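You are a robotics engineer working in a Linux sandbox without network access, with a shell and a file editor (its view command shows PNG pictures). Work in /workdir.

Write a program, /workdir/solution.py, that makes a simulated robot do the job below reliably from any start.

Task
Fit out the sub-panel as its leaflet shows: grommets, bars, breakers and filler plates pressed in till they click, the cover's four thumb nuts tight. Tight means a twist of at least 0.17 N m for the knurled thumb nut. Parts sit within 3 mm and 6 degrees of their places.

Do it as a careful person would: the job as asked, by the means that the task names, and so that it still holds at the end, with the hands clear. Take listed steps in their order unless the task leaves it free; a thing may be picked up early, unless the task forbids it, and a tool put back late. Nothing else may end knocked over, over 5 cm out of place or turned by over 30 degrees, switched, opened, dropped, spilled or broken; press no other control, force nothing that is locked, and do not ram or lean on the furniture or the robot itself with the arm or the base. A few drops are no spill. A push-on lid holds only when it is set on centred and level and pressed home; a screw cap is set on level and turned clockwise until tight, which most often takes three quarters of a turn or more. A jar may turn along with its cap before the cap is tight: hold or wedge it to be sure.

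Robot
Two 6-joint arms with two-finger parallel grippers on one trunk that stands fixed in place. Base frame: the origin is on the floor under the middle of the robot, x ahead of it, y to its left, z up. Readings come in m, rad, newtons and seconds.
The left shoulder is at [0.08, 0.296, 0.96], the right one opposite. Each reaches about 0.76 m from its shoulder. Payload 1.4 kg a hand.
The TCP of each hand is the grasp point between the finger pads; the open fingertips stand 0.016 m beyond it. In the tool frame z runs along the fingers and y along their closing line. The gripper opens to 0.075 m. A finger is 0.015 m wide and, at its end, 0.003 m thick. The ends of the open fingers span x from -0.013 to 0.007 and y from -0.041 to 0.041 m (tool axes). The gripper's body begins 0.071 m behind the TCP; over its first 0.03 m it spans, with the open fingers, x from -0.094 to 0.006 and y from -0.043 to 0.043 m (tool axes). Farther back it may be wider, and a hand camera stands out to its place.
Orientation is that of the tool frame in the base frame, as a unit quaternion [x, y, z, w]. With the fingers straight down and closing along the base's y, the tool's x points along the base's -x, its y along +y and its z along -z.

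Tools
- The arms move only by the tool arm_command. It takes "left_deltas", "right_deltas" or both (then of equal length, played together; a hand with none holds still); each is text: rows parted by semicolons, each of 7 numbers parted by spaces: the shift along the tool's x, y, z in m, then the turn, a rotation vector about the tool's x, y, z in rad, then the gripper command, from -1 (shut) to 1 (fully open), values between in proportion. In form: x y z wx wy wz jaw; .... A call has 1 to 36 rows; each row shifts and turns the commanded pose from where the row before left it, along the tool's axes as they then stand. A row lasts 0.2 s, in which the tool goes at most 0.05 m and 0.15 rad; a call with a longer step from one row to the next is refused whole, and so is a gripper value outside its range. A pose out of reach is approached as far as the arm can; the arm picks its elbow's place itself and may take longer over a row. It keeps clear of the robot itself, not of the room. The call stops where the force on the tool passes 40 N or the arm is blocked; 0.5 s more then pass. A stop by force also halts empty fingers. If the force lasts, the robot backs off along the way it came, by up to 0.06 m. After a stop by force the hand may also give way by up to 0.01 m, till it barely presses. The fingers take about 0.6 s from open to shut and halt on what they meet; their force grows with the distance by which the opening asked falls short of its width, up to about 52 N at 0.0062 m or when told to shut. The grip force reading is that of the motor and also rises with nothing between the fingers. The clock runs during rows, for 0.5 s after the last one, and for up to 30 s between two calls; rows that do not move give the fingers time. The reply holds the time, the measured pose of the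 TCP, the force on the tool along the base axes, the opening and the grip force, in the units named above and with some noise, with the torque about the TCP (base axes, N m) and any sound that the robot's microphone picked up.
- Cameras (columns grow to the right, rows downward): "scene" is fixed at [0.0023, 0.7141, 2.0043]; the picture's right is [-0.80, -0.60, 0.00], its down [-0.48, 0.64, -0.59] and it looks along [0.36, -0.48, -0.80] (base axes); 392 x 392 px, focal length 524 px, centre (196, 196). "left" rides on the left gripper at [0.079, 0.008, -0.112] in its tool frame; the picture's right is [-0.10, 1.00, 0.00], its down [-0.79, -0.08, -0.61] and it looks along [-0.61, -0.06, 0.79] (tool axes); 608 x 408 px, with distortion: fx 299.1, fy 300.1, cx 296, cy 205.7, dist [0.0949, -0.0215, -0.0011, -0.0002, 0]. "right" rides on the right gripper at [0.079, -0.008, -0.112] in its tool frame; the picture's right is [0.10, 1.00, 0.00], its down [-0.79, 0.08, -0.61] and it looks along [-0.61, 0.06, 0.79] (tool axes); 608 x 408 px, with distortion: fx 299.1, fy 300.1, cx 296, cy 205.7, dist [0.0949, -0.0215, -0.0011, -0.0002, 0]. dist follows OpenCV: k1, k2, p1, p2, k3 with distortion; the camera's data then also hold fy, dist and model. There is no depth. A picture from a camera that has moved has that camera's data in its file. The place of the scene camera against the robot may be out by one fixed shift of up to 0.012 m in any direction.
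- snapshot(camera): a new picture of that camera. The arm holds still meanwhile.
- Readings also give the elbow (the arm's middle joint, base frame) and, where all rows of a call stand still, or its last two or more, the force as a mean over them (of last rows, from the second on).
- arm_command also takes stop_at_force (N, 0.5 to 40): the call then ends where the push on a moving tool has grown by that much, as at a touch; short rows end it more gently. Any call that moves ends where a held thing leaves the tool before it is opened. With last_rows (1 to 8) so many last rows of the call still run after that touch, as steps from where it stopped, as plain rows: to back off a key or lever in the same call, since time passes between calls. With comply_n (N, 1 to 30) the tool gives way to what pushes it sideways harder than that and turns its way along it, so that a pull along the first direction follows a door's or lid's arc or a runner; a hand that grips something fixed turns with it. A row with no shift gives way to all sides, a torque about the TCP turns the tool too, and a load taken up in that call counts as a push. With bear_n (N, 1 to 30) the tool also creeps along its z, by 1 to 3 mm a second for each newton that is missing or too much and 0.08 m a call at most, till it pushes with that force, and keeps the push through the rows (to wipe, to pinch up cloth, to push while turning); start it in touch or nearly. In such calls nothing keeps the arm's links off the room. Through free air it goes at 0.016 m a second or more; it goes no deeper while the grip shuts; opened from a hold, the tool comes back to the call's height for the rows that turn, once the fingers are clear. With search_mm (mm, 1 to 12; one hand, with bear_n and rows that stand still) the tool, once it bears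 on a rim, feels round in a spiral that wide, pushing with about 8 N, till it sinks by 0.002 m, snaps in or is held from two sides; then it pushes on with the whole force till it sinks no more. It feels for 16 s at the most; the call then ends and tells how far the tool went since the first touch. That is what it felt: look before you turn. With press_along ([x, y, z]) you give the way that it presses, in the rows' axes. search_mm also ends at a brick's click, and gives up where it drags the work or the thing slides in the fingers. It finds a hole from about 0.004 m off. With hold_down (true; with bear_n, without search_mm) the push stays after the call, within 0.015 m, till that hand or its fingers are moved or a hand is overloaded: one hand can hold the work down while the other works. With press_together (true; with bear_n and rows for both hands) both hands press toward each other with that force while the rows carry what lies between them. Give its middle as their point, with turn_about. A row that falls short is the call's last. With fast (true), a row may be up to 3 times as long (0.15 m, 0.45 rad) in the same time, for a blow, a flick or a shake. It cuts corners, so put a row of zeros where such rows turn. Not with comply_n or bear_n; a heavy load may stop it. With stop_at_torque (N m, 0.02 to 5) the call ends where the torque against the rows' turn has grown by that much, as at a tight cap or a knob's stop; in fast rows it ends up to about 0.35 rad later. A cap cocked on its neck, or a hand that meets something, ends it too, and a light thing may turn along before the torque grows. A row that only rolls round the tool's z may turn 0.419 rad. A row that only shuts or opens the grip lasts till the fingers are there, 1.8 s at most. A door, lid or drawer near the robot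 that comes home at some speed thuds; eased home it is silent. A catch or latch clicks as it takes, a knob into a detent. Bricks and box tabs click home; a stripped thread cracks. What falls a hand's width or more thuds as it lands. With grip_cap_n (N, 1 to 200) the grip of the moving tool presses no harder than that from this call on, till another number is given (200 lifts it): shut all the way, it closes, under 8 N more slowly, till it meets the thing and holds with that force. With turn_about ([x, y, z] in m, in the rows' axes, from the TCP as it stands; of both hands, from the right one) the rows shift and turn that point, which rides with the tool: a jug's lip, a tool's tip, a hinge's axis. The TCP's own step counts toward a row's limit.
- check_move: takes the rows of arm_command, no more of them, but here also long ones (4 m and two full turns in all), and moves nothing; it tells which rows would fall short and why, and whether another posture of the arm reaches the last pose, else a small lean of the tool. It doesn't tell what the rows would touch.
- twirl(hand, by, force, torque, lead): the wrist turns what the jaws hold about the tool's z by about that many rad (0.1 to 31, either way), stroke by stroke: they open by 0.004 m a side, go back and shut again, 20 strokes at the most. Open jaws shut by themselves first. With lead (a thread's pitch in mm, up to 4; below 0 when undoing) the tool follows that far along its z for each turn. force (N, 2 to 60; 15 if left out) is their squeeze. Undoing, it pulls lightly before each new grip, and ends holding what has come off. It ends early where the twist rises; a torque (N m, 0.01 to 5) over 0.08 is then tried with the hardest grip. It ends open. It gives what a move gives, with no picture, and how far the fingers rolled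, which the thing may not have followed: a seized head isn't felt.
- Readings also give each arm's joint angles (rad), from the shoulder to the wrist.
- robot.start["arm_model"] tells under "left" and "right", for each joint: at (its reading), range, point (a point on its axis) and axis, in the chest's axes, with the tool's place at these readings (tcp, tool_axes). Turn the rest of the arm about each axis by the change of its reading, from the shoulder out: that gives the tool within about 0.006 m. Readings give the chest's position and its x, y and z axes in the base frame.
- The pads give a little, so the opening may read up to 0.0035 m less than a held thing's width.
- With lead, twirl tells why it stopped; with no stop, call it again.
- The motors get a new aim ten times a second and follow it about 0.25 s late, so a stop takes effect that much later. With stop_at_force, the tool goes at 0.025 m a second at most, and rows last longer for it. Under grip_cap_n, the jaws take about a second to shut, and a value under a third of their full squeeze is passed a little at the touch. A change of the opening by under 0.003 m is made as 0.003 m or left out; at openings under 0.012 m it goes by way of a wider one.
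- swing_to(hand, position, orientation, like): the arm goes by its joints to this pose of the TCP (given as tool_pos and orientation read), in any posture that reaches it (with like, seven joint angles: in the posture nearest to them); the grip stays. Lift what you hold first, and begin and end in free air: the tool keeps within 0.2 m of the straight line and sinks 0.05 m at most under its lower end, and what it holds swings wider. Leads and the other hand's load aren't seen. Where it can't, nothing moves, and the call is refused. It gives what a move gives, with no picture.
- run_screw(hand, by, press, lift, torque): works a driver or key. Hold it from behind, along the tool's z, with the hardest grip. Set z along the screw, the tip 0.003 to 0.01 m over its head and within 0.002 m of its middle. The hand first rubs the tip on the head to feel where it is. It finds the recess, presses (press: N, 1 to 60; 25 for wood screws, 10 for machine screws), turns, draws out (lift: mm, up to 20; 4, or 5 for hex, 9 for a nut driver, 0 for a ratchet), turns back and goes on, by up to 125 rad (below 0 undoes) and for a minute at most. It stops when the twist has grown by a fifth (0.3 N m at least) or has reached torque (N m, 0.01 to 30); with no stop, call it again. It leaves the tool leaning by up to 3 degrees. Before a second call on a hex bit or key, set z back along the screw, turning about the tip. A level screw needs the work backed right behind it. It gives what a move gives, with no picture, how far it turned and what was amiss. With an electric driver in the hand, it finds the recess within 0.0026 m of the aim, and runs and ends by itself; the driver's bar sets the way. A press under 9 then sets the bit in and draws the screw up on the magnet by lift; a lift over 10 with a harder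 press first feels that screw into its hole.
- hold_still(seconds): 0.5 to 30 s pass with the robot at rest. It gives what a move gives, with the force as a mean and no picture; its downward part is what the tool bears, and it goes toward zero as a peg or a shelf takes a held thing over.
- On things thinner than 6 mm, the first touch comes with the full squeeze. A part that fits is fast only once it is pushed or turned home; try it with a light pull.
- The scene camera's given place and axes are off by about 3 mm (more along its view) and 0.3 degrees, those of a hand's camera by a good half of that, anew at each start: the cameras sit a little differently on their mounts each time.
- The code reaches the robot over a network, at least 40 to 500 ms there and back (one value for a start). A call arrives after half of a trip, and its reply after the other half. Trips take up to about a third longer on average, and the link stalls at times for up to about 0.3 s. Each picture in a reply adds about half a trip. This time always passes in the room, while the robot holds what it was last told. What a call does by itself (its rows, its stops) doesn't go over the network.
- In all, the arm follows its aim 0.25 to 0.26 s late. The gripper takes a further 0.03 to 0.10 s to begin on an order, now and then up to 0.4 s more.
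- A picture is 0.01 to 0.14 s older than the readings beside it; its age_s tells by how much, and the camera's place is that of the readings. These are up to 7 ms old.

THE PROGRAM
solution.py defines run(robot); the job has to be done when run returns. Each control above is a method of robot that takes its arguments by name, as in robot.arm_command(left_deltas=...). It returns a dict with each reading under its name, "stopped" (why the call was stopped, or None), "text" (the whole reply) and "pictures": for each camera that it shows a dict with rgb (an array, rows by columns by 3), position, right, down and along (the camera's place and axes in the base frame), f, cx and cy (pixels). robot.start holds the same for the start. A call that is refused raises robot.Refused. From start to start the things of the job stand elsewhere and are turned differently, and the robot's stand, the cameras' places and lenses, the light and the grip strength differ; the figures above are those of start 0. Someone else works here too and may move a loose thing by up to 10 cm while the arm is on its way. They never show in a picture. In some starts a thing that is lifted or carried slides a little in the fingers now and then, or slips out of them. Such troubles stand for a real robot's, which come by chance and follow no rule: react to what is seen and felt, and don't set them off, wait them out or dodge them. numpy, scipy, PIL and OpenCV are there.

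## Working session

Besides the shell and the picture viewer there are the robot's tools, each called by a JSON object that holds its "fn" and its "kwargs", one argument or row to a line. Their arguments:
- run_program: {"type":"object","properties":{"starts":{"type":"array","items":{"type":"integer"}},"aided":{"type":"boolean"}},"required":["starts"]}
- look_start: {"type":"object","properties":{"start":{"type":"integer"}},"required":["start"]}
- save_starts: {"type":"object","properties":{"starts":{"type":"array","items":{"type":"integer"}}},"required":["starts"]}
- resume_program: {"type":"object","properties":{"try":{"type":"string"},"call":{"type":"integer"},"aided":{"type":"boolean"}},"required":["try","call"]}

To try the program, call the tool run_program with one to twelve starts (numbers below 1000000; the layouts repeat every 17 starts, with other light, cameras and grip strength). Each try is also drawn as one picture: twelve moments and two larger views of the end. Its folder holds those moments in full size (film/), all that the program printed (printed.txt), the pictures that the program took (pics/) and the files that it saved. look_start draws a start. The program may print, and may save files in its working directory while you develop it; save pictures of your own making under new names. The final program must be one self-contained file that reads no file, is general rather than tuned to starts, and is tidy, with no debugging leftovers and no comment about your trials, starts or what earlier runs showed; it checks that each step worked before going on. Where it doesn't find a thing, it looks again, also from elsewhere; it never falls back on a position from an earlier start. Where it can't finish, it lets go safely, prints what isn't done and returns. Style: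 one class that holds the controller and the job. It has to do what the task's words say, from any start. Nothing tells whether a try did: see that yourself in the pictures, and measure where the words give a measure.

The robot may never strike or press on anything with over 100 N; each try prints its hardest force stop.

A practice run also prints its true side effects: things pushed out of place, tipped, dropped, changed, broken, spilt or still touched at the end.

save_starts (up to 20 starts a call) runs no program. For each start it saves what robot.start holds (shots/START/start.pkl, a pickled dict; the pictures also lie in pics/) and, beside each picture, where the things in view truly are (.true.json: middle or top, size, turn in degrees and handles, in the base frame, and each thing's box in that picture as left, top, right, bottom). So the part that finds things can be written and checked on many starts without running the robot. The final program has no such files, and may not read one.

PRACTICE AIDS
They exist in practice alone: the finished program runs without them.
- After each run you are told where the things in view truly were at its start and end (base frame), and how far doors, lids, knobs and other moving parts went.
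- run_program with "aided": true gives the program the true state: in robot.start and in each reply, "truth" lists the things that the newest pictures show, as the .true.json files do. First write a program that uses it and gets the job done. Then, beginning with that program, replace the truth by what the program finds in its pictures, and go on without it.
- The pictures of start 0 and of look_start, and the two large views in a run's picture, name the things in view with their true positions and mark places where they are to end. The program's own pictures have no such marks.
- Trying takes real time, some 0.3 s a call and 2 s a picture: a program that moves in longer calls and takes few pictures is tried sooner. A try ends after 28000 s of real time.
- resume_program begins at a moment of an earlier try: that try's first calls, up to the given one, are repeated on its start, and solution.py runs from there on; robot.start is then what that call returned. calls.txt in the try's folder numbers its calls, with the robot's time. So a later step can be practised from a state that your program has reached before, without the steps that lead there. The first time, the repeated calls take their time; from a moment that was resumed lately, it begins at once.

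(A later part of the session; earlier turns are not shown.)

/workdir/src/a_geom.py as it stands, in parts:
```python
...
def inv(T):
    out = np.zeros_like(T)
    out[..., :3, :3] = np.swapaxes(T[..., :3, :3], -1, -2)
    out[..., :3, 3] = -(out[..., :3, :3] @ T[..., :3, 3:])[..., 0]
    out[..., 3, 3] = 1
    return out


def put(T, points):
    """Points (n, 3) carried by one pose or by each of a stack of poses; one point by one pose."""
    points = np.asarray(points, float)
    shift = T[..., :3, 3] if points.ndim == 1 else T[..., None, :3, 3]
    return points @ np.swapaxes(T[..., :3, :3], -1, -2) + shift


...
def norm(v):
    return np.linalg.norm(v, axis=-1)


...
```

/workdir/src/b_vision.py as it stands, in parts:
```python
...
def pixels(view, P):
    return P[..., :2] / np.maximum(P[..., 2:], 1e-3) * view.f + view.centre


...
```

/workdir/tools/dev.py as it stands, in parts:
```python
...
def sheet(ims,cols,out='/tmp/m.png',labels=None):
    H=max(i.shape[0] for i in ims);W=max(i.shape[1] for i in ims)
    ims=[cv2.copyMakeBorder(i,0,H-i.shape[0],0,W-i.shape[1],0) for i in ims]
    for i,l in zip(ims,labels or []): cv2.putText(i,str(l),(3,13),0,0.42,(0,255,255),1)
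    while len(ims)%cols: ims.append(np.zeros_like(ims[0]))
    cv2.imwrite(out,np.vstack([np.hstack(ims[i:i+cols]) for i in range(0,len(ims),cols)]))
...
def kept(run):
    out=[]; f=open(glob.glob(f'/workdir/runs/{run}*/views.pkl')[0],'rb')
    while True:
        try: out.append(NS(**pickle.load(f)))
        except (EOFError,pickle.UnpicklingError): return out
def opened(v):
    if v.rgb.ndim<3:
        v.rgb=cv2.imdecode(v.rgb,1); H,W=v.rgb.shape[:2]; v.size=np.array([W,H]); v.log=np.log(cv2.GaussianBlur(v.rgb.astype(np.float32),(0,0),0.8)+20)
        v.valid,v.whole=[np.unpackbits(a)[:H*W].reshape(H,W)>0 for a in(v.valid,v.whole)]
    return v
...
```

{"fn": "run_program", "kwargs": {
  "starts": [99,100,101,102,103,104,105,106],
  "aided": true
}}

```text
start 99: the program ran to its end; ended at 4397 s after 1839 calls; force stops 0; side effects: none; picture: runs/047_start99/film.png
truly, at the start (base frame, m): panel cover middle [0.33, -0.518, 0.751], turned -162.0 degrees; cable grommet middle [0.414, 0.157, 0.75], turned 156.0 degrees; cable grommet middle [0.326, 0.067, 0.75], turned -165.0 degrees; cable grommet middle [0.306, -0.33, 0.75], turned 114.0 degrees; neutral bar middle [0.231, 0.077, 0.748], turned 173.0 degrees; ground bar middle [0.263, 0.281, 0.751], turned -97.0 degrees; twenty amp breaker middle [0.449, 0.07, 0.777], turned 82.0 degrees; fifteen amp breaker middle [0.197, 0.268, 0.752], turned 153.0 degrees; fifteen amp breaker middle [0.467, 0.235, 0.752], turned 103.0 degrees; twenty amp breaker middle [0.355, 0.37, 0.752], turned 78.0 degrees; fifteen amp breaker middle [0.432, 0.305, 0.752], turned 134.0 degrees; twenty amp breaker middle [0.326, 0.173, 0.752], turned 100.0 degrees; thirty amp breaker middle [0.485, 0.15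, 0.766], turned -89.0 degrees; knurled thumb nut middle [0.234, -0.251, 0.747], turned -79.0 degrees; knurled thumb nut middle [0.236, -0.143, 0.747], turned -91.0 degrees; filler plate middle [0.252, 0.157, 0.749], turned 179.0 degrees
truly, at the end (base frame, m): panel cover middle [0.369, -0.129, 0.835], turned -90.0 degrees; twenty amp breaker middle [0.388, -0.064, 0.81], turned -90.0 degrees; fifteen amp breaker middle [0.388, -0.195, 0.81], turned -91.0 degrees; fifteen amp breaker middle [0.388, -0.169, 0.81], turned -90.0 degrees; twenty amp breaker middle [0.388, -0.117, 0.81], turned -90.0 degrees; fifteen amp breaker middle [0.388, -0.091, 0.81], turned -89.0 degrees; twenty amp breaker middle [0.388, -0.143, 0.81], turned -89.0 degrees; thirty amp breaker middle [0.388, -0.025, 0.81], turned -90.0 degrees; knurled thumb nut middle [0.283, 0.017, 0.833], turned -73.0 degrees; knurled thumb nut middle [0.457, -0.277, 0.833], turned -108.0 degrees; knurled thumb nut middle [0.457, 0.017, 0.833], turned -11.0 degrees; knurled thumb nut middle [0.283, -0.277, 0.833], turned 123.0 degrees; filler plate middle [0.387, -0.221, 0.828], turned -90.0 degrees; filler plate middle [0.387, -0.247, 0.828], turned -90.0 degrees
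truly, parts that move: return carton back top flap turns from 90 (shut) to 0 (open) degrees: 0 at the start, 0 to 0 on the way, 0 at the end
solution.py:2463: RuntimeWarning: invalid value encountered in arccos
  log(f'   arc {hand.name} {len(arc.tools) * 3} lean {np.degrees(np.arccos(-arc.tools[0, Z, Z])):.0f}')  #dbg
undone []

start 100: the program ran to its end; ended at 4817 s after 2140 calls; force stops 0; side effects: none; picture: runs/047_start100/film.png
truly, at the start (base frame, m): panel cover middle [0.377, -0.39, 0.751], turned -7.0 degrees; cable grommet middle [0.248, 0.046, 0.75], turned -110.0 degrees; cable grommet middle [0.225, 0.234, 0.75], turned -156.0 degrees; cable grommet middle [0.567, 0.174, 0.75], turned 52.0 degrees; neutral bar middle [0.305, 0.282, 0.751], turned -90.0 degrees; ground bar middle [0.412, 0.486, 0.748], turned -92.0 degrees; twenty amp breaker middle [0.509, 0.263, 0.777], turned -99.0 degrees; fifteen amp breaker middle [0.525, 0.357, 0.752], turned 142.0 degrees; fifteen amp breaker middle [0.548, 0.511, 0.752], turned 39.0 degrees; fifteen amp breaker middle [0.383, 0.245, 0.752], turned 40.0 degrees; twenty amp breaker middle [0.233, 0.476, 0.752], turned 30.0 degrees; thirty amp breaker middle [0.416, 0.366, 0.777], turned -98.0 degrees; knurled thumb nut middle [0.287, 0.193, 0.747], turned 4.0 degrees; knurled thumb nut middle [0.254, -0.135, 0.747], turned 116.0 degrees; knurled thumb nut middle [0.269, -0.06, 0.747], turned 176.0 degrees; knurled thumb nut middle [0.311, 0.397, 0.747], turned 8.0 degrees
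truly, at the end (base frame, m): panel cover middle [0.42, 0.021, 0.835], turned -90.0 degrees; neutral bar middle [0.496, 0.268, 0.752], turned 0.0 degrees; twenty amp breaker middle [0.438, 0.086, 0.81], turned -90.0 degrees; fifteen amp breaker middle [0.438, -0.046, 0.81], turned -89.0 degrees; fifteen amp breaker middle [0.438, 0.059, 0.81], turned -90.0 degrees; twenty amp breaker middle [0.438, 0.007, 0.81], turned -90.0 degrees; fifteen amp breaker middle [0.438, -0.019, 0.81], turned -90.0 degrees; twenty amp breaker middle [0.438, 0.033, 0.81], turned -89.0 degrees; thirty amp breaker middle [0.438, 0.125, 0.81], turned -90.0 degrees; knurled thumb nut middle [0.507, 0.167, 0.833], turned 156.0 degrees; knurled thumb nut middle [0.507, -0.127, 0.833], turned 4.0 degrees; knurled thumb nut middle [0.333, -0.127, 0.833], turned -33.0 degrees; knurled thumb nut middle [0.333, 0.167, 0.833], turned -89.0 degrees; filler plate middle [0.439, -0.097, 0.828], turned 90.0 degrees; filler plate middle [0.439, -0.071, 0.828], turned 90.0 degrees
undone [3]

start 101: the program ran to its end; ended at 3472 s after 1641 calls; force stops 0; side effects: none; picture: runs/047_start101/film.png
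truly, at the start (base frame, m): panel cover middle [0.404, -0.319, 0.751], turned -2.0 degrees; cable grommet middle [0.288, 0.089, 0.75], turned -91.0 degrees; cable grommet middle [0.263, -0.084, 0.75], turned 117.0 degrees; cable grommet middle [0.287, 0.02, 0.75], turned -146.0 degrees; neutral bar middle [0.226, 0.263, 0.748], turned 71.0 degrees; ground bar middle [0.401, 0.387, 0.748], turned 71.0 degrees; twenty amp breaker middle [0.553, 0.207, 0.777], turned -118.0 degrees; fifteen amp breaker middle [0.552, 0.304, 0.752], turned -89.0 degrees; fifteen amp breaker middle [0.317, 0.512, 0.752], turned 49.0 degrees; twenty amp breaker middle [0.447, 0.285, 0.752], turned -174.0 degrees; fifteen amp breaker middle [0.257, 0.356, 0.752], turned 117.0 degrees; twenty amp breaker middle [0.332, 0.256, 0.752], turned 41.0 degrees; thirty amp breaker middle [0.44, 0.504, 0.766], turned -86.0 degrees; knurled thumb nut middle [0.243, 0.136, 0.747], turned -46.0 degrees; filler plate middle [0.257, 0.415, 0.749], turned -75.0 degrees; filler plate middle [0.525, 0.396, 0.749], turned -33.0 degrees
truly, at the end (base frame, m): panel cover middle [0.419, 0.021, 0.835], turned -90.0 degrees; twenty amp breaker middle [0.438, 0.086, 0.81], turned -90.0 degrees; fifteen amp breaker middle [0.438, -0.045, 0.81], turned -90.0 degrees; fifteen amp breaker middle [0.438, -0.019, 0.81], turned -90.0 degrees; twenty amp breaker middle [0.438, 0.007, 0.81], turned -90.0 degrees; fifteen amp breaker middle [0.438, 0.059, 0.81], turned -89.0 degrees; twenty amp breaker middle [0.438, 0.033, 0.81], turned -90.0 degrees; thirty amp breaker middle [0.438, 0.125, 0.81], turned -89.0 degrees; knurled thumb nut middle [0.507, 0.167, 0.833], turned 72.0 degrees; knurled thumb nut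 middle [0.333, -0.127, 0.833], turned 115.0 degrees; knurled thumb nut middle [0.333, 0.167, 0.833], turned 140.0 degrees; knurled thumb nut middle [0.507, -0.127, 0.833], turned 109.0 degrees; filler plate middle [0.437, -0.071, 0.828], turned -90.0 degrees; filler plate middle [0.437, -0.097, 0.828], turned -90.0 degrees
undone []

start 102: the program ran to its end; ended at 4900 s after 2283 calls; force stops 0; side effects: none; picture: runs/047_start102/film.png
truly, at the start (base frame, m): panel cover middle [0.537, -0.443, 0.751], turned -25.0 degrees; cable grommet middle [0.719, 0.041, 0.75], turned -68.0 degrees; cable grommet middle [0.372, 0.213, 0.75], turned 136.0 degrees; cable grommet middle [0.385, -0.12, 0.75], turned 62.0 degrees; neutral bar middle [0.448, 0.192, 0.748], turned -132.0 degrees; ground bar middle [0.44, 0.325, 0.751], turned -96.0 degrees; twenty amp breaker middle [0.617, 0.151, 0.752], turned 1.0 degrees; fifteen amp breaker middle [0.733, 0.222, 0.752], turned 177.0 degrees; fifteen amp breaker middle [0.639, 0.229, 0.752], turned -16.0 degrees; twenty amp breaker middle [0.664, 0.404, 0.752], turned 66.0 degrees; fifteen amp breaker middle [0.499, 0.117, 0.777], turned -83.0 degrees; twenty amp breaker middle [0.54, 0.21, 0.777], turned -90.0 degrees; thirty amp breaker middle [0.532, 0.294, 0.777], turned -89.0 degrees; knurled thumb nut middle [0.429, -0.179, 0.747], turned 51.0 degrees; knurled thumb nut middle [0.413, 0.03, 0.747], turned -26.0 degrees; knurled thumb nut middle [0.432, -0.018, 0.747], turned 163.0 degrees
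truly, at the end (base frame, m): panel cover middle [0.57, -0.079, 0.835], turned -90.0 degrees; cable grommet middle [0.651, -0.155, 0.764], turned -53.0 degrees; twenty amp breaker middle [0.588, -0.093, 0.81], turned -89.0 degrees; fifteen amp breaker middle [0.588, -0.145, 0.81], turned -89.0 degrees; fifteen amp breaker middle [0.588, -0.119, 0.81], turned -89.0 degrees; twenty amp breaker middle [0.588, -0.067, 0.81], turned -89.0 degrees; fifteen amp breaker middle [0.588, -0.04, 0.81], turned -89.0 degrees; twenty amp breaker middle [0.588, -0.014, 0.81], turned -90.0 degrees; thirty amp breaker middle [0.588, 0.025, 0.81], turned -90.0 degrees; knurled thumb nut middle [0.483, -0.227, 0.833], turned -34.0 degrees; knurled thumb nut middle [0.657, -0.227, 0.833], turned -70.0 degrees; knurled thumb nut middle [0.657, 0.067, 0.833], turned 99.0 degrees; knurled thumb nut middle [0.483, 0.067, 0.833], turned -40.0 degrees; filler plate middle [0.588, -0.17, 0.828], turned -89.0 degrees
undone [18]

start 103: the program ran to its end; ended at 4345 s after 2123 calls; force stops 0; side effects: none; picture: runs/047_start103/film.png
truly, at the start (base frame, m): panel cover middle [0.541, -0.465, 0.751], turned 168.0 degrees; cable grommet middle [0.438, 0.075, 0.75], turned -162.0 degrees; cable grommet middle [0.497, -0.276, 0.75], turned -122.0 degrees; cable grommet middle [0.438, 0.021, 0.75], turned 97.0 degrees; neutral bar middle [0.416, 0.396, 0.748], turned 175.0 degrees; ground bar middle [0.423, 0.309, 0.748], turned -90.0 degrees; twenty amp breaker middle [0.705, 0.141, 0.752], turned -139.0 degrees; fifteen amp breaker middle [0.672, 0.216, 0.752], turned -64.0 degrees; fifteen amp breaker middle [0.529, 0.233, 0.752], turned 28.0 degrees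; twenty amp breaker middle [0.66, 0.413, 0.752], turned 117.0 degrees; fifteen amp breaker middle [0.562, 0.139, 0.752], turned 119.0 degrees; twenty amp breaker middle [0.633, 0.309, 0.752], turned -89.0 degrees; thirty amp breaker middle [0.446, 0.193, 0.766], turned -14.0 degrees; knurled thumb nut middle [0.409, -0.071, 0.747], turned 126.0 degrees; knurled thumb nut middle [0.394, -0.171, 0.747], turned -132.0 degrees; knurled thumb nut middle [0.352, -0.242, 0.747], turned -113.0 degrees
truly, at the end (base frame, m): panel cover middle [0.57, -0.079, 0.835], turned -90.0 degrees; cable grommet middle [0.438, 0.021, 0.75], turned 97.0 degrees; twenty amp breaker middle [0.588, -0.093, 0.81], turned -90.0 degrees; fifteen amp breaker middle [0.588, -0.145, 0.81], turned -90.0 degrees; fifteen amp breaker middle [0.588, -0.119, 0.81], turned -90.0 degrees; twenty amp breaker middle [0.588, -0.015, 0.81], turned -90.0 degrees; fifteen amp breaker middle [0.588, -0.041, 0.81], turned -90.0 degrees; twenty amp breaker middle [0.588, -0.067, 0.81], turned -90.0 degrees; thirty amp breaker middle [0.588, 0.025, 0.81], turned -90.0 degrees; knurled thumb nut middle [0.483, 0.067, 0.833], turned 121.0 degrees; knurled thumb nut middle [0.483, -0.227, 0.833], turned -126.0 degrees; knurled thumb nut middle [0.657, -0.227, 0.833], turned -156.0 degrees; knurled thumb nut middle [0.657, 0.067, 0.833], turned -143.0 degrees; filler plate middle [0.588, -0.171, 0.828], turned -90.0 degrees; filler plate middle [0.588, -0.197, 0.828], turned 90.0 degrees
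undone [2]

start 104: the program ran to its end; ended at 3374 s after 1410 calls; force stops 0; side effects: none; picture: runs/047_start104/film.png
truly, at the start (base frame, m): panel cover middle [0.442, -0.499, 0.751], turned -1.0 degrees; cable grommet middle [0.292, 0.105, 0.75], turned 69.0 degrees; cable grommet middle [0.306, 0.001, 0.75], turned -5.0 degrees; cable grommet middle [0.323, -0.123, 0.75], turned -52.0 degrees; neutral bar middle [0.345, 0.133, 0.748], turned -93.0 degrees; ground bar middle [0.392, 0.204, 0.748], turned 89.0 degrees; twenty amp breaker middle [0.549, 0.107, 0.777], turned -85.0 degrees; fifteen amp breaker middle [0.552, 0.16, 0.777], turned -90.0 degrees; fifteen amp breaker middle [0.541, 0.247, 0.752], turned 180.0 degrees; twenty amp breaker middle [0.607, 0.357, 0.752], turned 12.0 degrees; fifteen amp breaker middle [0.413, 0.087, 0.777], turned -55.0 degrees; twenty amp breaker middle [0.443, 0.217, 0.752], turned -13.0 degrees; thirty amp breaker middle [0.313, 0.249, 0.766], turned -19.0 degrees; knurled thumb nut middle [0.307, -0.308, 0.747], turned -167.0 degrees; knurled thumb nut middle [0.324, -0.068, 0.747], turned 82.0 degrees; knurled thumb nut middle [0.588, -0.331, 0.747], turned -12.0 degrees
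truly, at the end (base frame, m): panel cover middle [0.471, -0.129, 0.835], turned -90.0 degrees; twenty amp breaker middle [0.488, -0.064, 0.81], turned -90.0 degrees; fifteen amp breaker middle [0.488, -0.169, 0.81], turned -90.0 degrees; fifteen amp breaker middle [0.488, -0.195, 0.81], turned -89.0 degrees; twenty amp breaker middle [0.488, -0.143, 0.81], turned -90.0 degrees; fifteen amp breaker middle [0.488, -0.091, 0.81], turned -90.0 degrees; twenty amp breaker middle [0.488, -0.117, 0.81], turned -90.0 degrees; thirty amp breaker middle [0.488, -0.025, 0.81], turned -90.0 degrees; knurled thumb nut middle [0.557, -0.277, 0.833], turned 46.0 degrees; knurled thumb nut middle [0.383, -0.277, 0.833], turned -158.0 degrees; knurled thumb nut middle [0.557, 0.017, 0.833], turned -93.0 degrees; knurled thumb nut middle [0.383, 0.017, 0.833], turned 162.0 degrees; filler plate middle [0.489, -0.221, 0.828], turned -90.0 degrees; filler plate middle [0.489, -0.247, 0.828], turned 90.0 degrees
undone []

start 105: the program ran to its end; ended at 3224 s after 1485 calls; force stops 0; side effects: none; picture: runs/047_start105/film.png
truly, at the start (base frame, m): panel cover middle [0.525, -0.555, 0.751], turned -89.0 degrees; cable grommet middle [0.258, -0.146, 0.75], turned -67.0 degrees; cable grommet middle [0.307, -0.413, 0.75], turned -76.0 degrees; cable grommet middle [0.32, -0.252, 0.75], turned 82.0 degrees; neutral bar middle [0.309, 0.313, 0.748], turned -71.0 degrees; ground bar middle [0.398, 0.297, 0.748], turned 92.0 degrees; twenty amp breaker middle [0.609, -0.037, 0.777], turned -175.0 degrees; fifteen amp breaker middle [0.554, 0.11, 0.752], turned -136.0 degrees; fifteen amp breaker middle [0.364, 0.216, 0.752], turned 123.0 degrees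; twenty amp breaker middle [0.587, 0.232, 0.752], turned 14.0 degrees; fifteen amp breaker middle [0.427, 0.108, 0.752], turned -12.0 degrees; twenty amp breaker middle [0.483, 0.323, 0.752], turned 90.0 degrees; thirty amp breaker middle [0.462, 0.237, 0.766], turned 49.0 degrees; knurled thumb nut middle [0.316, -0.106, 0.747], turned -117.0 degrees; knurled thumb nut middle [0.373, -0.531, 0.747], turned 87.0 degrees; knurled thumb nut middle [0.32, -0.481, 0.747], turned 33.0 degrees
truly, at the end (base frame, m): panel cover middle [0.471, -0.179, 0.835], turned -90.0 degrees; twenty amp breaker middle [0.488, -0.193, 0.81], turned -90.0 degrees; fifteen amp breaker middle [0.488, -0.245, 0.81], turned -90.0 degrees; fifteen amp breaker middle [0.488, -0.219, 0.81], turned -90.0 degrees; twenty amp breaker middle [0.488, -0.114, 0.81], turned -90.0 degrees; fifteen amp breaker middle [0.488, -0.141, 0.81], turned -90.0 degrees; twenty amp breaker middle [0.488, -0.167, 0.81], turned -90.0 degrees; thirty amp breaker middle [0.488, -0.075, 0.81], turned -90.0 degrees; knurled thumb nut middle [0.383, -0.327, 0.833], turned 5.0 degrees; knurled thumb nut middle [0.557, -0.327, 0.833], turned 28.0 degrees; knurled thumb nut middle [0.383, -0.033, 0.833], turned -35.0 degrees; knurled thumb nut middle [0.557, -0.033, 0.833], turned 87.0 degrees; filler plate middle [0.489, -0.296, 0.828], turned 90.0 degrees; filler plate middle [0.489, -0.27, 0.828], turned 90.0 degrees
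undone []

start 106: the program ran to its end; ended at 3624 s after 1738 calls; force stops 0; side effects: none; picture: runs/047_start106/film.png
truly, at the start (base frame, m): panel cover middle [0.492, -0.384, 0.751], turned -172.0 degrees; cable grommet middle [0.465, 0.358, 0.75], turned 116.0 degrees; cable grommet middle [0.376, -0.19, 0.75], turned -99.0 degrees; cable grommet middle [0.316, 0.028, 0.75], turned -155.0 degrees; neutral bar middle [0.432, 0.191, 0.748], turned 52.0 degrees; ground bar middle [0.321, 0.428, 0.748], turned 50.0 degrees; twenty amp breaker middle [0.606, 0.179, 0.777], turned -105.0 degrees; fifteen amp breaker middle [0.634, 0.282, 0.752], turned -112.0 degrees; fifteen amp breaker middle [0.591, 0.448, 0.752], turned -93.0 degrees; twenty amp breaker middle [0.605, 0.374, 0.777], turned -101.0 degrees; fifteen amp breaker middle [0.531, 0.197, 0.752], turned -83.0 degrees; twenty amp breaker middle [0.49, 0.26, 0.777], turned -90.0 degrees; thirty amp breaker middle [0.478, 0.467, 0.766], turned -86.0 degrees; knurled thumb nut middle [0.37, -0.14, 0.747], turned 73.0 degrees; knurled thumb nut middle [0.33, -0.046, 0.747], turned -106.0 degrees; knurled thumb nut middle [0.316, -0.138, 0.747], turned 151.0 degrees
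truly, at the end (base frame, m): panel cover middle [0.52, -0.03, 0.835], turned -90.0 degrees; twenty amp breaker middle [0.538, 0.035, 0.81], turned -90.0 degrees; fifteen amp breaker middle [0.538, -0.095, 0.81], turned -90.0 degrees; twenty amp breaker middle [0.538, -0.017, 0.81], turned -90.0 degrees; fifteen amp breaker middle [0.538, 0.009, 0.81], turned -90.0 degrees; thirty amp breaker middle [0.538, 0.075, 0.81], turned -90.0 degrees; knurled thumb nut middle [0.607, -0.177, 0.833], turned 43.0 degrees; knurled thumb nut middle [0.433, 0.117, 0.833], turned 96.0 degrees; knurled thumb nut middle [0.433, -0.177, 0.833], turned -4.0 degrees; knurled thumb nut middle [0.607, 0.117, 0.833], turned -170.0 degrees; filler plate middle [0.538, -0.122, 0.828], turned 90.0 degrees; filler plate middle [0.538, -0.148, 0.828], turned -90.0 degrees
undone []
```

```bash
cd /workdir; tools/rs 047; cat tools/sg | head -30; grep -h "SETBACK\|FAILED\|left the tool" runs/047_start10[023]/log.txt | cut -c1-150
```

```text
047_start100 1:True/3 2:True/4 3:False/7 8:True/2 11:True/3 16:True/2 [2140 4817] mem 496 cpu 815.370959733
047_start101 1:True/2 2:True/4 10:True/2 13:True/2 15:True/2 [1641 3472] mem 298 cpu 242.779433755
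047_start102 1:True/2 17:True/6 18:False/7 [2283 4900] mem 333 cpu 479.361068484
047_start103 2:False/7 8:True/2 16:True/2 [2123 4345] mem 425 cpu 421.459195876
047_start104 0:True/2 [1410 3373] mem 306 cpu 149.663155894
047_start105 4:True/2 9:True/2 11:True/2 [1485 3224] mem 297 cpu 193.48605268
047_start106 0:True/3 5:True/2 6:True/2 [1738 3623] mem 307 cpu 177.505242606
047_start99 14:True/2 17:True/2 [1839 4397] mem 315 cpu 595.090004789
#!/usr/bin/env python3
# sg RUN task[,task..] | from to : compact log
import sys,glob,re
f=glob.glob(f'/workdir/runs/{sys.argv[1]}*/log.txt')[0]
L=[(int(m[1]),m[2]) for l in open(f) if (m:=re.match(r'\[(\d+) \d+\] (.*)',l))]
if len(sys.argv)>3: spans=[(int(sys.argv[2]),int(sys.argv[3]))]
else:
    spans=[]
    for t in sys.argv[2].split(','):
        i=next(i for i,(n,s) in enumerate(L) if s.endswith('task '+t) and 'CHECK' in s)
        j=next((n for n,s in L[i:] if s.startswith('RESULT')),L[-1][0]); spans.append((L[i][0]+(t!='0')*0,j))
for a,b in spans:
    out=[];view=''
    for n,s in L:
        if not a<=n<=b: continue
        s=re.sub(r'\s+',' ',s.strip()).replace('[ ','[').replace(' ]',']')
        w=s.split()[0]
        if w=='view': view=s.split()[1]; continue
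        if w in('settle','panel','held','local','recheck','wiggled','identify','CHECKPOINT','stroke','nut','twist','regain','reply:','offered','RESULT') or w=='thrust' and 'False' in s: continue
        if w=='travel':
            r=int(s.split('room')[1].split()[0])
            if r<-3: out.append(f'T{r}')
            continue
        if w=='closed':
            x=s.split(); 
            if abs(float(x[1])-float(x[3])+1.2)>3: out.append(f'closed {x[1]}/{x[3]}')
            continue
        if w=='down': s='dn '+s.split('|')[-2].strip()
        s=s.replace(' breaker','').replace('depth ','d').replace('value ','v').replace('then ','>').replace('thumb ','')
        s=re.sub(r'\[0?(-?0?\.\d{1,3})\d* (-?)0?(\.\d{1,3})\d* [\d.]+\]',r'(\1 \2\3)',s)
[205 481] FAILED hole 2
[291 636] FAILED hole 2
[374 797] SETBACK hole 3 the fingers missed the part
[454 1019] SETBACK hole 3 the hand has met something
[486 1079] SETBACK hole 3 the hand has met something
[603 1289] SETBACK the white seat no neutral bar within reach
[639 1408] SETBACK the white seat no neutral bar within reach
[685 1576] SETBACK the white seat no neutral bar within reach
[734 1750] SETBACK the white seat no neutral bar within reach
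[782 1932] SETBACK the white seat no neutral bar within reach
[844 2171] SETBACK the white seat the hand has met something
[865 2249] SETBACK the white seat the hand has met something
[1083 2675] SETBACK slot 6 no 20 A breaker within reach
[1350 3154] SETBACK slot 8 the hand has met something
[1362 3168] SETBACK slot 8 the part does not show in the fingers
[1902 4301] SETBACK stud 4 no thumb nut within reach
[162 328] FAILED hole 2
[1262 2531]    reply: stopped in row 10 (right hand): the held thing left the tool; the comm  
[1616 3234]    reply: stopped in row 8 (left hand): the held thing left the tool; the comman  
[1788 3531] SETBACK slot 9 the part does not show in the fingers
[1790 3533] SETBACK slot 9 the part does not show in the fingers
[1907 3750] FAILED slot 9
[1984 3874] FAILED slot 9
[1986 3877]    reply: stopped in row 7 (right hand): the held thing left the tool; the comma  
[1986 3877] SETBACK slot 9 stopped in row 7 (right hand): the held thing left the tool; the commanded pose is now the measured one
[2053 4025] SETBACK slot 10 no filler plate within reach
[2084 4135] SETBACK slot 10 no filler plate within reach
[2131 4319] SETBACK slot 10 no filler plate within reach
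[2167 4456] SETBACK slot 10 no filler plate within reach
[2206 4604] SETBACK slot 10 no filler plate within reach
[2244 4746] SETBACK slot 10 no filler plate within reach
[2282 4878] SETBACK slot 10 no filler plate within reach
[151 331] SETBACK hole 3 no grommet within reach
[171 386] SETBACK hole 3 no grommet within reach
[199 467] SETBACK hole 3 no grommet within reach
[230 568] SETBACK hole 3 no grommet within reach
[261 678] SETBACK hole 3 no grommet within reach
[292 795] SETBACK hole 3 no grommet within reach
[323 921] SETBACK hole 3 no grommet within reach
[741 1765] SETBACK slot 6 the breaker is held end for end
[1568 3405] SETBACK stud 4 the fingers missed the part
```

```bash
cd /workdir; tools/sg 047_start103 0 330 | fold -w 220 | head -40; echo; tools/sg 047_start100 120 870 | fold -w 220 | head -50
```

```text
SEARCH 6 | found cover (.538 -.475) 0.53 172489 | found 30 A (.455 .184) 0.61 45375 | found 15 A (.538 .223) 0.62 37995 | found 15 A (.569 .129) 0.58 25990 | found 20 A (.713 .128) 0.60 20815 | found 20 A (.672 .402) 0.7
5 16760 | found 20 A (.643 .297) 0.75 12881 | found 15 A (.682 .204) 0.67 11656 | found filler plate (.373 .094) 0.70 14179 | found ground bar (.433 .301) 0.68 8089 | found filler plate (.375 .336) 0.
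58 pick grommet right d0 v0.60 >seat ease 0.78 (.497 -.286) | seat right d0 v0.80 | dn -1.1 0.7 2.3 | nudged [0. 0.] [0.5 1.3] [0.89 0.35 -0.3] 2.1 | click14
    ... 1 more alike
151 SETBACK hole 3 no grommet within reach | SEARCH 8
171 SETBACK hole 3 no grommet within reach | SEARCH 12 | found nut (.353 -.248) 0.74 2316 | found nut (.505 .36) 0.66 1756 | found nut (.396 -.177) 0.70 1693
199 SETBACK hole 3 no grommet within reach | SEARCH 12 | found nut (.505 .358) 0.63 966 | found nut (.353 -.251) 0.60 519
230 SETBACK hole 3 no grommet within reach | SEARCH 12 | found cover (.539 -.474) 0.61 152092 | found 30 A (.454 .186) 0.58 50205 | found 15 A (.538 .225) 0.69 29092 | found 15 A (.569 .13) 0.57 19579 | found 20 A (.713 
.13) 0.52 18659 | found 15 A (.682 .207) 0.65 15894 | found 20 A (.643 .299) 0.57 14163 | found 20 A (.672 .405) 0.64 12929 | found filler plate (.374 .34) 0.58 5639 | found ground bar (.431 .303) 0.8
261 SETBACK hole 3 no grommet within reach | SEARCH 12 | found cover (.539 -.474) 0.56 135329 | found 15 A (.569 .13) 0.60 33246 | found 15 A (.539 .224) 0.61 23552 | found 20 A (.712 .13) 0.59 12316 | found 30 A (.454 .
188) 0.56 12095 | found 20 A (.672 .404) 0.64 11031 | found 20 A (.642 .299) 0.70 10361 | found 15 A (.681 .205) 0.59 7160 | found filler plate (.374 .34) 0.63 6932 | found neutral bar (.427 .391) 0.7
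292 SETBACK hole 3 no grommet within reach | SEARCH 12 | found cover (.539 -.475) 0.49 155029 | found 30 A (.454 .185) 0.61 51434 | found 15 A (.538 .224) 0.61 19945 | found 15 A (.569 .13) 0.59 18041 | found 20 A (.712 
.13) 0.55 13223 | found 15 A (.68 .206) 0.67 12083 | found 20 A (.642 .299) 0.67 10903 | found 20 A (.671 .404) 0.64 5495 | found ground bar (.431 .301) 0.84 19089 | found filler plate (.373 .094) 0.6
323 SETBACK hole 3 no grommet within reach | SEARCH 8

seat right d0 v0.79 | dn -0.2 1.7 2.4 | nudged [0. 0.] [1.6 -0.3] [0.89 -0.11 -0.44] 2.4 | dn -1.8 1.2 7.5 | nudged [-1.5 0.] [0. 0.5] [0.89 -0.11 -0.44] 4.4 | dn -1.6 0.5 7.9 | nudged [-2.5 0.5] [-2.1 4.1] [0.89 -0.11 -
0.44] 7.4 | dn -1.4 -1.1 1.6 | nudged [2.5 -0.5] [1.4 -0.1] [0.89 -0.11 -0.44] 1.7
205 FAILED hole 2 | seat right d0 v0.64 | dn -0.9 1.7 2.1 | nudged [0. 0.] [2.1 1.2] [0.88 0.2 -0.44] 2.1 | dn -1.9 3.0 1.9 | nudged [-1.5 -0.5] [1.4 1.1] [0.88 0.2 -0.44] 1.7 | dn -1.0 0.6 7.8 | nudged [-2. -0.5] [-2. 5
.3] [0.88 0.2 -0.44] 7.7 | dn -2.1 0.5 2.1 | nudged [1. -0.5] [1.6 0.5] [0.88 0.2 -0.44] 2.1
291 FAILED hole 2
299 pick grommet right d0 v0.46 >seat ease 0.87 (.477 -.229) | seat right d0 v0.68 | dn 0.5 -0.2 1.2 | nudged [0. 0.] [1.2 -2.1] [0.85 -0.44 -0.28] 1.4 | click14
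347 pick grommet left d1 v0.14 >seat ease 0.17 (.57 .173) | FORGET grommet (.57 .173) v46 | SEARCH 2 | hunted grommet (.57 .176) (-0.01 .01) 0.69 60
356 pick grommet left d2 v0.08 >seat ease 0.20 (.57 .176) | closed 20.4/27.0 | FORGET grommet (.57 .176) v49
374 SETBACK hole 3 the fingers missed the part | SEARCH 3 | hunted grommet (.571 .175) [-0.91 0.4 -0.13] 0.41 17 | hunted grommet (.571 .176) (-0.92 .4) 0.53 58
389 PUSH grommet left v0.24 (.571 .176) (-0.001 .076) stick | pushed (-0.1 -.9) | pushed [-0.4 -1.5 -0.2] | pushed [0. -0.3 -0.4] | pushed [-0.4 -1.3 -0.9] | pushed [-0.8 -1.3 1.] | pushed (.7 -.9) | pushed (.5 -.6) | FO
RGET grommet (.571 .246) v59 | SEARCH 3 | hunted grommet (.569 .24) [0.07 -0.99 -0.15] 0.45 14 | hunted grommet (.569 .24) (-0.5 -.86) 0.48 41
439 pick grommet left d2 v0.05 >hand over ease 0.70 (.569 .24)
439 ASIDE 20 A left v0.97 extra 0 (.51 .262)
454 SETBACK hole 3 the hand has met something
463 pick grommet left d2 v0.03 >hand over ease 0.64 (.568 .241)
463 ASIDE 20 A left v0.97 extra 0 (.502 .269)
486 SETBACK hole 3 the hand has met something
493 pick grommet left d2 v0.04 >hand over ease 0.68 (.569 .24)
493 ASIDE 20 A left v0.92 extra 0 (.503 .272)
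519 pick grommet left d2 v0.03 >hand over ease 0.51 (.57 .241)
528 hand over left d1 v0.08 | seat right d0 v0.87 | dn -0.4 -0.7 1.4 | nudged [0. 0.] [-0.6 -0.3] [0.89 0.04 -0.45] 1.4 | click14 | SEARCH 8
603 SETBACK the white seat no neutral bar within reach | SEARCH 8 | SEARCH 8
639 SETBACK the white seat no neutral bar within reach | SEARCH 12 | found filler plate (.232 .377) 0.64 13932 | found ground bar (.262 .27) 0.64 12603 | found filler plate (.339 .493) 0.62 8538 | SEARCH 8
    ... 1 more alike
734 SETBACK the white seat no neutral bar within reach | SEARCH 12 | found 20 A (.233 .478) 0.67 30376 | found 15 A (.549 .515) 0.65 29597 | found 15 A (.391 .243) 0.65 23471 | found 15 A (.527 .361) 0.63 16191 | found 3
0 A (.419 .368) 0.65 13620 | found 20 A (.355 .32) 0.51 8562 | found 20 A (.502 .429) 0.63 5773 | found ground bar (.262 .271) 0.70 13287 | found filler plate (.233 .378) 0.69 11303 | found nut (.274 
782 SETBACK the white seat no neutral bar within reach | SEARCH 12 | found cover (.384 -.39) 0.60 384222 | found 20 A (.355 .319) 0.46 39751 | found 15 A (.391 .241) 0.54 26731 | found 30 A (.417 .368) 0.55 21067 | found
 20 A (.233 .478) 0.68 19574 | found ground bar (.262 .27) 0.70 19848 | found neutral bar (.306 .283) 0.65 11774 | found filler plate (.233 .377) 0.75 13538 | found filler plate (.339 .493) 0.63 7530 
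829 pick neutral bar left d1 v0.42 >stand ease 0.98 (.306 .283)
841 stand left d1 v0.47
844 SETBACK the white seat the hand has met something | SEARCH 8
861 stand left d1 v0.47
865 SETBACK the white seat the hand has met something
```

```bash
cd /workdir; cat src/g_find.py | grep -v "#dbg"
```

```text
    # ------------------------------------------------------------ finding the parts

    def scene(self, without=None):
        return [(TABLE, frame((0, 0, TABLE_Z))), (PANEL, self.panel)] + [
            (part.kind.model, part.pose) for part in self.parts if part is not without]

    def around(self, view, pose, without=None):
        """What may hide or border a thing at this pose, in the camera's frame."""
        back, toward = inv(view.pose), pose[:3, 3] - view.pose[:3, 3]
        things = self.scene(without)
        offsets = np.array([put(T, model.corners.mean(0)) for model, T in things]) - view.pose[:3, 3]
        reach = np.array([norm(model.high - model.low) / 2 + 0.09 for model, _ in things])
        near = norm(np.cross(offsets, toward / norm(toward))) < reach
        return [(model, back @ T) for (model, T), keep in zip(things, near) if keep]

    @staticmethod
    def total_gain(views, dots, poses):
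        total = np.zeros(len(poses))
        for view in views:
            P = put(inv(view.pose), poses[:, :3, 3])
            seen = np.flatnonzero((np.abs(pixels(view, P) - view.size / 2) < view.size / 2 + 40).all(1) & (norm(P) < 0.65))
            for some in np.array_split(seen, len(seen) * len(dots) // 100000 + 1):
                gain, area = gains(view, dots, poses[some])
                total[some] += gain - area
        return total

    def levels(self, spots):
        """The height on which a part would lie at each spot; only after a mishap can one lie on the panel."""
        if not self.mishaps:
            return np.full(spots.shape[:-1], TABLE_Z)
        heights, fixed = np.arange(0.1, 0, -0.001), [(part.kind.model, part.pose) for part in self.parts if part.fitted]
        filled = gaps(fixed + [(PANEL, self.panel)],
                      spots[..., None, :] * (1, 1, 0) + np.outer(TABLE_Z + heights, UP)) < 0.0005
        return TABLE_Z + (filled * heights).max(-1)

    def surface(self, step, margin):
        """Spots all over the table, a little above it."""
        spots = put(self.panel, grid(np.arange(-0.54 - margin, 0.55 + margin, step),
                                     np.arange(-0.24 - margin, 0.2 + margin, step), [0]))
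        return np.c_[spots[:, :2], self.levels(spots) + 0.012]

    @staticmethod
    def misfit(views, spots):
        """How badly what is known accounts for the pictures at each spot; 0.5 where none shows it."""
        total, count = np.full(len(spots), 5e-4), np.full(len(spots), 1e-3)
        for view in views:
            P = put(inv(view.pose), spots)
            u, v = (pixels(view, P) / COARSE + 0.5).clip(0, np.array(view.depth.shape[::-1]) - 1).astype(int).T
            weight = (P[:, Z] < view.depth[v, u] + 0.003) * (P[:, Z] > 0) * (norm(P) < 0.65) / norm(P) ** 4
            total, count = total + weight * -view.known[v, u], count + weight
        return total / count

    def refine(self, views, offer):
        """Climb from a rough pose on the table to the best gain near it."""
        kind, (place, level) = offer.kind, np.split(twist(offer.pose @ inv(offer.rest.pose))[[X, Y, 5, Z]], [3])
        steps = grid((0, -0.5, 0.5), (0, -0.5, 0.5), np.array([0, -1, 1]) / kind.radius if offer.rest.turns else [0])
        for span in (1, 1, 0.5, 0.5, 0.25):
            places = place + span * kind.step * steps
            gain = self.total_gain(views, offer.rest.dots, flat_poses(places, level[0]) @ offer.rest.pose)
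            place = places[gain.argmax()]
        offer.pose, offer.merit = flat_poses(place, level[0]) @ offer.rest.pose, gain.max()

    def fit_lying(self, view, part, closely=False):
        """Fit a part that lies on something level to one view's edges."""
        level = frame(part.kind.middle) @ inv(frame(-part.pose[:3, 3]) @ part.pose)
        prior = stiffness(0.005, (0.08, 0.08, 0.08 if part.kind.turns else 0.002), frame(part.kind.middle))
        prior += stiffness((1, 1, 0.002 if closely else 0.001), (0.005, 0.005, 9), level)
        problem = view, part.kind.model, inv(view.pose) @ part.pose, self.around(view, part.pose, part), prior
        return seek(*problem) if closely else fit(*problem, (6, 3, 1.5))

    def recheck(self, view, part):
        """Set a lying part's pose as a close view shows it; gives how well they agree, or None if too little shows."""
        found = self.fit_lying(view, part)
        if found and found.score < 0.6:
            found = self.fit_lying(view, part, closely=True)
        if not found or found.count < len(part.kind.model.marks) / 14:
            return None
        middle, shift = put(part.pose, part.kind.middle), view.pose @ found.T @ inv(part.pose)
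        if found.score > 0.35:
            part.pose = frame(put(shift, middle)) @ about(Z, twist(shift)[5]) @ frame(-middle) @ part.pose
        return found.score

    @staticmethod
    def identify(views, part):
        """Tell by its colours whether a part is another of the same form or lies end for end; True if it was mistaken.

        It takes stronger signs to undo such a correction than it took to make it."""
        kinds = [part.kind] + [kind for kind in KINDS.values() if kind is not part.kind
                               and np.allclose(kind.model.corners, part.kind.model.corners)]
        options = [(kind, part.pose @ about(Z, turn)) for kind in kinds for turn in (0, np.pi)[:1 + (kind.turns == 1)]]
        merits = np.array([sum(exact_gain(view, kind.model, pose) for view in views) for kind, pose in options])
        mistaken = merits.max() - merits[0] > part.lead
        if mistaken:
            (part.kind, part.pose), part.lead = options[merits.argmax()], merits.max() - merits[0]
        return mistaken

    def read_paints(self, view, without=None):
        view.suits = rate_paints(self.locate(view))
        explain(view, self.scene(without))
        return view

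    def loose(self):
        return [part for part in self.parts if not part.fitted and not any(part is hand.held for hand in self.hands)]

    def forget(self, part):
        self.parts = [other for other in self.parts if other is not part]
        self.doubts.append(NS(kind=part.kind, spot=put(part.pose, part.kind.middle)))

    def losses(self):
        """For each kind of which a part is missing, where one was last lost."""
        return [lost for lost in {lost.kind.name: lost for lost in self.doubts}.values() if self.missing(lost.kind)]

    def review(self, view, target):
        """Check a part and its neighbours against a new view; True if they lie as was thought.

        One that two searches have borne out is not doubted again."""
        same = True
        for part in self.loose():
            if gaps([(part.kind.model, part.pose)], put(target.pose, target.kind.few[:, :3]), 0.07).min() < 0.06:
                score, middle = self.recheck(view, part), put(part.pose, part.kind.middle)
                doubtful = score is not None and score < 0.3 or part is target and not score
                if doubtful and sum(norm(middle - lost.spot) < 0.005 for lost in self.doubts) < 2:
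                    self.forget(part)
                    same = False
        return same

    def sharpen(self, views, part):
        """Set a lying part's pose from the edges in the nearest views; gives how well they agree with it."""
        kind, middle, seen = part.kind, put(part.pose, part.kind.middle), []
        for view in sorted(views, key=lambda view: norm(view.pose[:3, 3] - middle)):
            off_centre = np.abs(pixels(view, put(inv(view.pose), middle)) / view.size - 0.5).max()
            if len(seen) < 4 and off_centre < 0.5 + kind.radius:
                marks = outline(view, kind.model, inv(view.pose) @ part.pose, self.around(view, part.pose, part))
                seen += [(view, marks)] * (len(marks.idx) > len(kind.model.marks) / 14)
        if not seen:
            return 0
        for span, count, blur in ((0.004 + min(kind.radius, 0.05) / 5, 9, 2), (0.002, 3, 1.2)):
            steps = np.linspace(-span, span, count)
            yaws = steps[::2] / kind.radius * 0.8 if part.rest.turns else [0]
            moves = frame(middle) @ flat_poses(grid(steps, steps, yaws), 0) @ frame(-middle)
            gain = sum(edge_gains(view, marks, inv(view.pose) @ moves @ part.pose, blur) for view, marks in seen)
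            part.pose = moves[gain.argmax()] @ part.pose
        middle, found = put(part.pose, kind.middle), [(0, 0, 0, 0, 1e-9)]
        for view, _ in seen:
            f = self.fit_lying(view, part)
            if f:
                shift = view.pose @ f.T @ inv(part.pose)
                found.append([*(put(shift, middle) - middle)[:2], twist(shift)[5], f.score, f.count / f.T[Z, 3] ** 2])
        found = np.array(found)
        x, y, yaw = np.average(found[:, :3], 0, found[:, 4] * found[:, 3] ** 4 + 1e-9)
        part.pose = frame(middle + (x, y, 0)) @ about(Z, yaw) @ frame(-middle) @ part.pose
        return np.average(found[:, 3], 0, found[:, 4] * found[:, 3] + 1e-9)

    def find_parts(self, views):
        """Add the parts that are not yet known. The best offer is checked ever more closely till it is taken or dropped."""
        for view in views:
            self.read_paints(view)
        for lost in self.losses():
            self.hunt(views, lost)
        spots = self.surface(0.007, 0.04)
        for family in FAMILIES:
            seeds = spots[self.misfit(views, spots) > 1, :2]
            offers = [offer for kind in family if self.missing(kind) and len(seeds)
                      for offer in self.offers(views, kind, seeds)]
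            patience = 120 * sum(self.missing(kind) for kind in family)
            while offers and patience:
                patience -= 1
                best = offers.pop(np.argmax([offer.merit for offer in offers]))
                if best.stage == 0:
                    self.refine(views, best)
                elif best.stage == 1:
                    best.score = self.sharpen(views, best)
                    gain = max(self.total_gain(views, best.rest.dots, best.pose[None])[0], 1000 * (best.score - 0.75))
                    best.merit = gain * min(1, best.rest.odds * best.score / 0.78) ** 2
                else:
                    self.add_part(views, best)
                    offers = [offer for offer in offers if self.missing(offer.kind) and not overlap(offer, best)]
                    continue
                best.stage += 1
                twin = any(o.kind is best.kind and o.stage >= best.stage
                           and norm(twist(inv(o.pose) @ best.pose) * (1, 1, 1, 0.03, 0.03, 0.03)) < 0.003 for o in offers)
                if (best.merit > 0 and best.score > 0.42 and not twin
                        and not any(overlap(best, part) for part in self.parts)):
                    offers.append(best)

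    def likely_poses(self, views, kind, spots):
        """Poses in which a part may lie about these spots, at any tilt: a crowd of them climbs on edges and colours."""
        random, edges = self.random, [stray_edges(view, self.scene()) for view in views]
        ways, shows = aspects(views[0], kind.model)
        busy = sum(sample(cv2.GaussianBlur(norm(field), (0, 0), 7), pixels(view, put(inv(view.pose), spots)))
                   * self.shown(view.pose, spots) for view, field in zip(views, edges)) ** 2 + 1e-9
        spots = random.choice(spots, 30000, p=busy / busy.sum())
        poses = flat_poses(np.c_[spots[:, :2], random.uniform(0, 2 * np.pi, len(spots))], spots[:, Z] - 0.012)
        poses = poses @ random.choice([rest.pose for rest in kind.landings], len(poses))
        for blur, count in zip(np.geomspace(4, 1.2, 12), np.geomspace(600, 30, 12).astype(int)):
            steps = random.normal(size=(len(poses), 6)) * random.choice((0, 0.5, 1, 2), (len(poses), 1))
            steps[:, 3:] /= 0.7 * kind.radius
            poses = poses @ frame(kind.middle) @ untwist(0.0007 * blur * steps) @ frame(-kind.middle)
            some = random.permutation(np.flatnonzero(shows.any(0)))[:int(900 / blur)]
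            merit = 0.01 * self.total_gain(views, kind.few, poses)
            for view, field in zip(views, edges):
                blurred = cv2.GaussianBlur(field, (0, 0), blur) * 2.5 * blur
                problem = view, blurred, kind.model.marks[some], ways, shows[:, some]
                votes = np.concatenate([edge_votes(*problem, batch) for batch in np.array_split(poses, len(poses) // 1000)])
                merit += votes * 0.0025 * shows.any(0).sum() / len(some)
            poses = poses[np.argsort(-merit)]
            cells = np.c_[put(poses, kind.middle), kind.radius * poses[:, :3, Z],
                          kind.radius * poses[:, :3, X] * bool(kind.turns)]
            best = poses[np.sort(np.unique(np.round(cells / 0.012), axis=0, return_index=True)[1])[:count]]
            poses = np.repeat(best, 4000 // len(best), 0)
        return best

    def fit_tilted(self, views, kind, pose):
        """A part with its whole pose fitted to the edges in several views, and how well they agree with it."""
        fits = [None] * len(views)
        for reach in (4, 2.5, 1.5):
            for i, view in enumerate(views):
                known = sum(f.info for f in fits[:i] + fits[i + 1:] if f)
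                prior = stiffness(0.003, 0.1, frame(kind.middle)) + known / reach ** 2
                fits[i] = fit(view, kind.model, inv(view.pose) @ pose, self.around(view, pose), prior, (reach, 1.5))
                pose = view.pose @ fits[i].T if fits[i] else pose
        good = np.concatenate([np.zeros(20)] + [f.good for f in fits if f])
        if sum(map(bool, fits)) < 2 or not -0.01 < gaps(self.scene(), put(pose, kind.skin)).min() < 0.004:
            return NS(kind=kind, pose=pose, score=0, merit=-np.inf)
        return NS(kind=kind, pose=pose, score=good.mean(), merit=(good - 0.35).sum())

    def likeliest(self, views, kind, spot, reach):
        """The part of a kind, within reach of a spot, that agrees best with the views that show the most there."""
        spots = self.surface(0.005, 0.04)
        spots = spots[norm((spots - spot)[:, :2]) < reach]
        if not len(spots) or len(views) < 2:
            return NS(score=0)
        views = sorted(views, key=lambda view: -self.shown(view.pose, spots[::len(spots) // 150 + 1]).sum())[:5]
        part = max((self.fit_tilted(views, kind, pose) for pose in self.likely_poses(views, kind, spots)),
                   key=lambda part: part.merit)
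        return part

    def hunt(self, views, lost):
        """Look for a lost part near its last place: it may lie tilted, or where its colour does not show.

        A doubtful find has to be borne out by views from close by."""
        part, close, enough = self.likeliest(views, lost.kind, lost.spot, 0.15), [], 0.5
        if 0.28 < part.score < 0.58:
            for _ in range(3):
                with suppress(NoRoom):
                    hand = self.approach([hand for hand in self.hands if not hand.held], part, close)
                    close.append(self.read_paints(self.look(hand)))
            views += close
        if len(close) > 1:
            first, spot = part, put(part.pose, part.kind.middle)
            part = self.likeliest(close, lost.kind, spot, 0.02 + part.kind.radius)
            if part.score and first.score > 0.38 and norm(put(part.pose, part.kind.middle) - spot) < 0.004:
                enough = 0.38
        if part.score > enough:
            self.add_part(views, part)

    def add_part(self, views, part):
        part.fitted, part.lead, part.turns = False, 40, 0
        self.identify(views, part)
        part.lead = 40
        self.parts.append(part)
        for view in views:
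            explain(view, [(part.kind.model, part.pose)], afresh=False)

    def missing(self, kind):
        return max(0, kind.count - sum(part.kind is kind for part in self.parts))

    def offers(self, views, kind, seeds):
        """Rough poses of a kind of part that suit the pictures better than those next to them."""
        seeds, found = np.unique(np.round(seeds / kind.step), axis=0) * kind.step, []
        footprint = grid((-1, 1), (-1, 1), [0]) * (kind.model.high - kind.model.low).min() / 4
        levels = self.levels(np.c_[seeds, 0 * seeds[:, X]][:, None] + footprint).max(1)
        for rest in kind.landings if self.mishaps else kind.rests:
            step = min(0.35, 2 * kind.step / kind.radius)
            yaws = np.arange(0, 2 * np.pi / rest.turns, step) if rest.turns else np.zeros(1)
            places = np.c_[np.repeat(seeds, len(yaws), 0), np.tile(yaws, len(seeds))]
            poses = flat_poses(places, np.repeat(levels, len(yaws))) @ rest.pose
            gain = np.zeros(len(poses))
            likely = self.total_gain(views, rest.key, poses) > 0 if kind.turns == 1 else gain == 0
            gain[likely] = self.total_gain(views, rest.few, poses[likely])
            while gain.max() > 0:
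                i = gain.argmax()
                found.append(NS(kind=kind, rest=rest, pose=poses[i], merit=gain[i], stage=0, score=1))
                same_way = np.cos((places[:, 2] - places[i, 2]) * rest.turns) > 0.7
                gain[(norm(places[:, :2] - places[i, :2]) < 2.5 * kind.step) & same_way] = 0
        return found
```

```bash
cd /workdir; grep -n "found\|SEARCH" runs/047_start103/log.txt | head -24 | cut -c1-140; tools/r <<'EOF'
K=kept('047_start103'); P=np.array([0.438,0.021,0.75]); ims=[]; lab=[]
for i,v in enumerate(K):
    if v.call>330: break
    Q=put(inv(v.pose),P)
    if Q[2]<0.05: continue
    opened(v); u=pixels(v,Q)
    if 40<u[0]<560 and 40<u[1]<368 and v.valid[int(u[1]),int(u[0])] and norm(Q)<0.3:
        ims.append(cv2.resize(v.rgb[int(u[1])-40:int(u[1])+40,int(u[0])-40:int(u[0])+40,::-1],None,fx=2,fy=2)); lab.append('%d %s %s %.2f'%(i,v.tag[:4],v.hand[0],norm(Q)))
sheet(ims[:24],8,labels=lab[:24])
EOF
```

```text
11:[24 42] SEARCH 6 None ['cover', '30 A breaker', '20 A breaker', '15 A breaker', 'neutral bar', 'ground bar', 'filler plate', 'grommet', '
27:[38 97] found cover [ 0.538 -0.475  0.751] 0.53 172489
29:[38 97] found 30 A breaker [0.455 0.184 0.765] 0.61 45375
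31:[38 97] found 15 A breaker [0.538 0.223 0.752] 0.62 37995
33:[38 97] found 15 A breaker [0.569 0.129 0.752] 0.58 25990
35:[38 97] found 20 A breaker [0.713 0.128 0.752] 0.60 20815
37:[38 97] found 20 A breaker [0.672 0.402 0.752] 0.75 16760
39:[38 97] found 20 A breaker [0.643 0.297 0.752] 0.75 12881
41:[38 97] found 15 A breaker [0.682 0.204 0.752] 0.67 11656
42:[38 97] found filler plate [0.373 0.094 0.75 ] 0.70 14179
44:[38 97] found ground bar [0.433 0.301 0.748] 0.68 8089
45:[38 97] found filler plate [0.375 0.336 0.75 ] 0.63 5660
47:[38 97] found neutral bar [0.427 0.387 0.748] 0.44 2967
48:[38 97] found grommet [0.444 0.067 0.751] 0.89 4137
49:[38 97] found thumb nut [ 0.353 -0.25   0.748] 0.69 2097
50:[38 97] found thumb nut [ 0.413 -0.08   0.748] 0.68 1733
51:[38 97] found grommet [ 0.497 -0.286  0.751] 0.83 1326
52:[38 97] found thumb nut [ 0.395 -0.179  0.748] 0.64 1109
53:[38 97] found thumb nut [0.505 0.357 0.748] 0.64 892
54:[38 97] SEARCH 4 None ['grommet']
64:[47 144] SEARCH 4 None ['grommet']
140:[151 331] SEARCH 8 None ['grommet']
162:[171 386] SEARCH 12 None ['grommet', 'thumb nut']
191:[199 467] found thumb nut [ 0.353 -0.248  0.748] 0.74 2316
```

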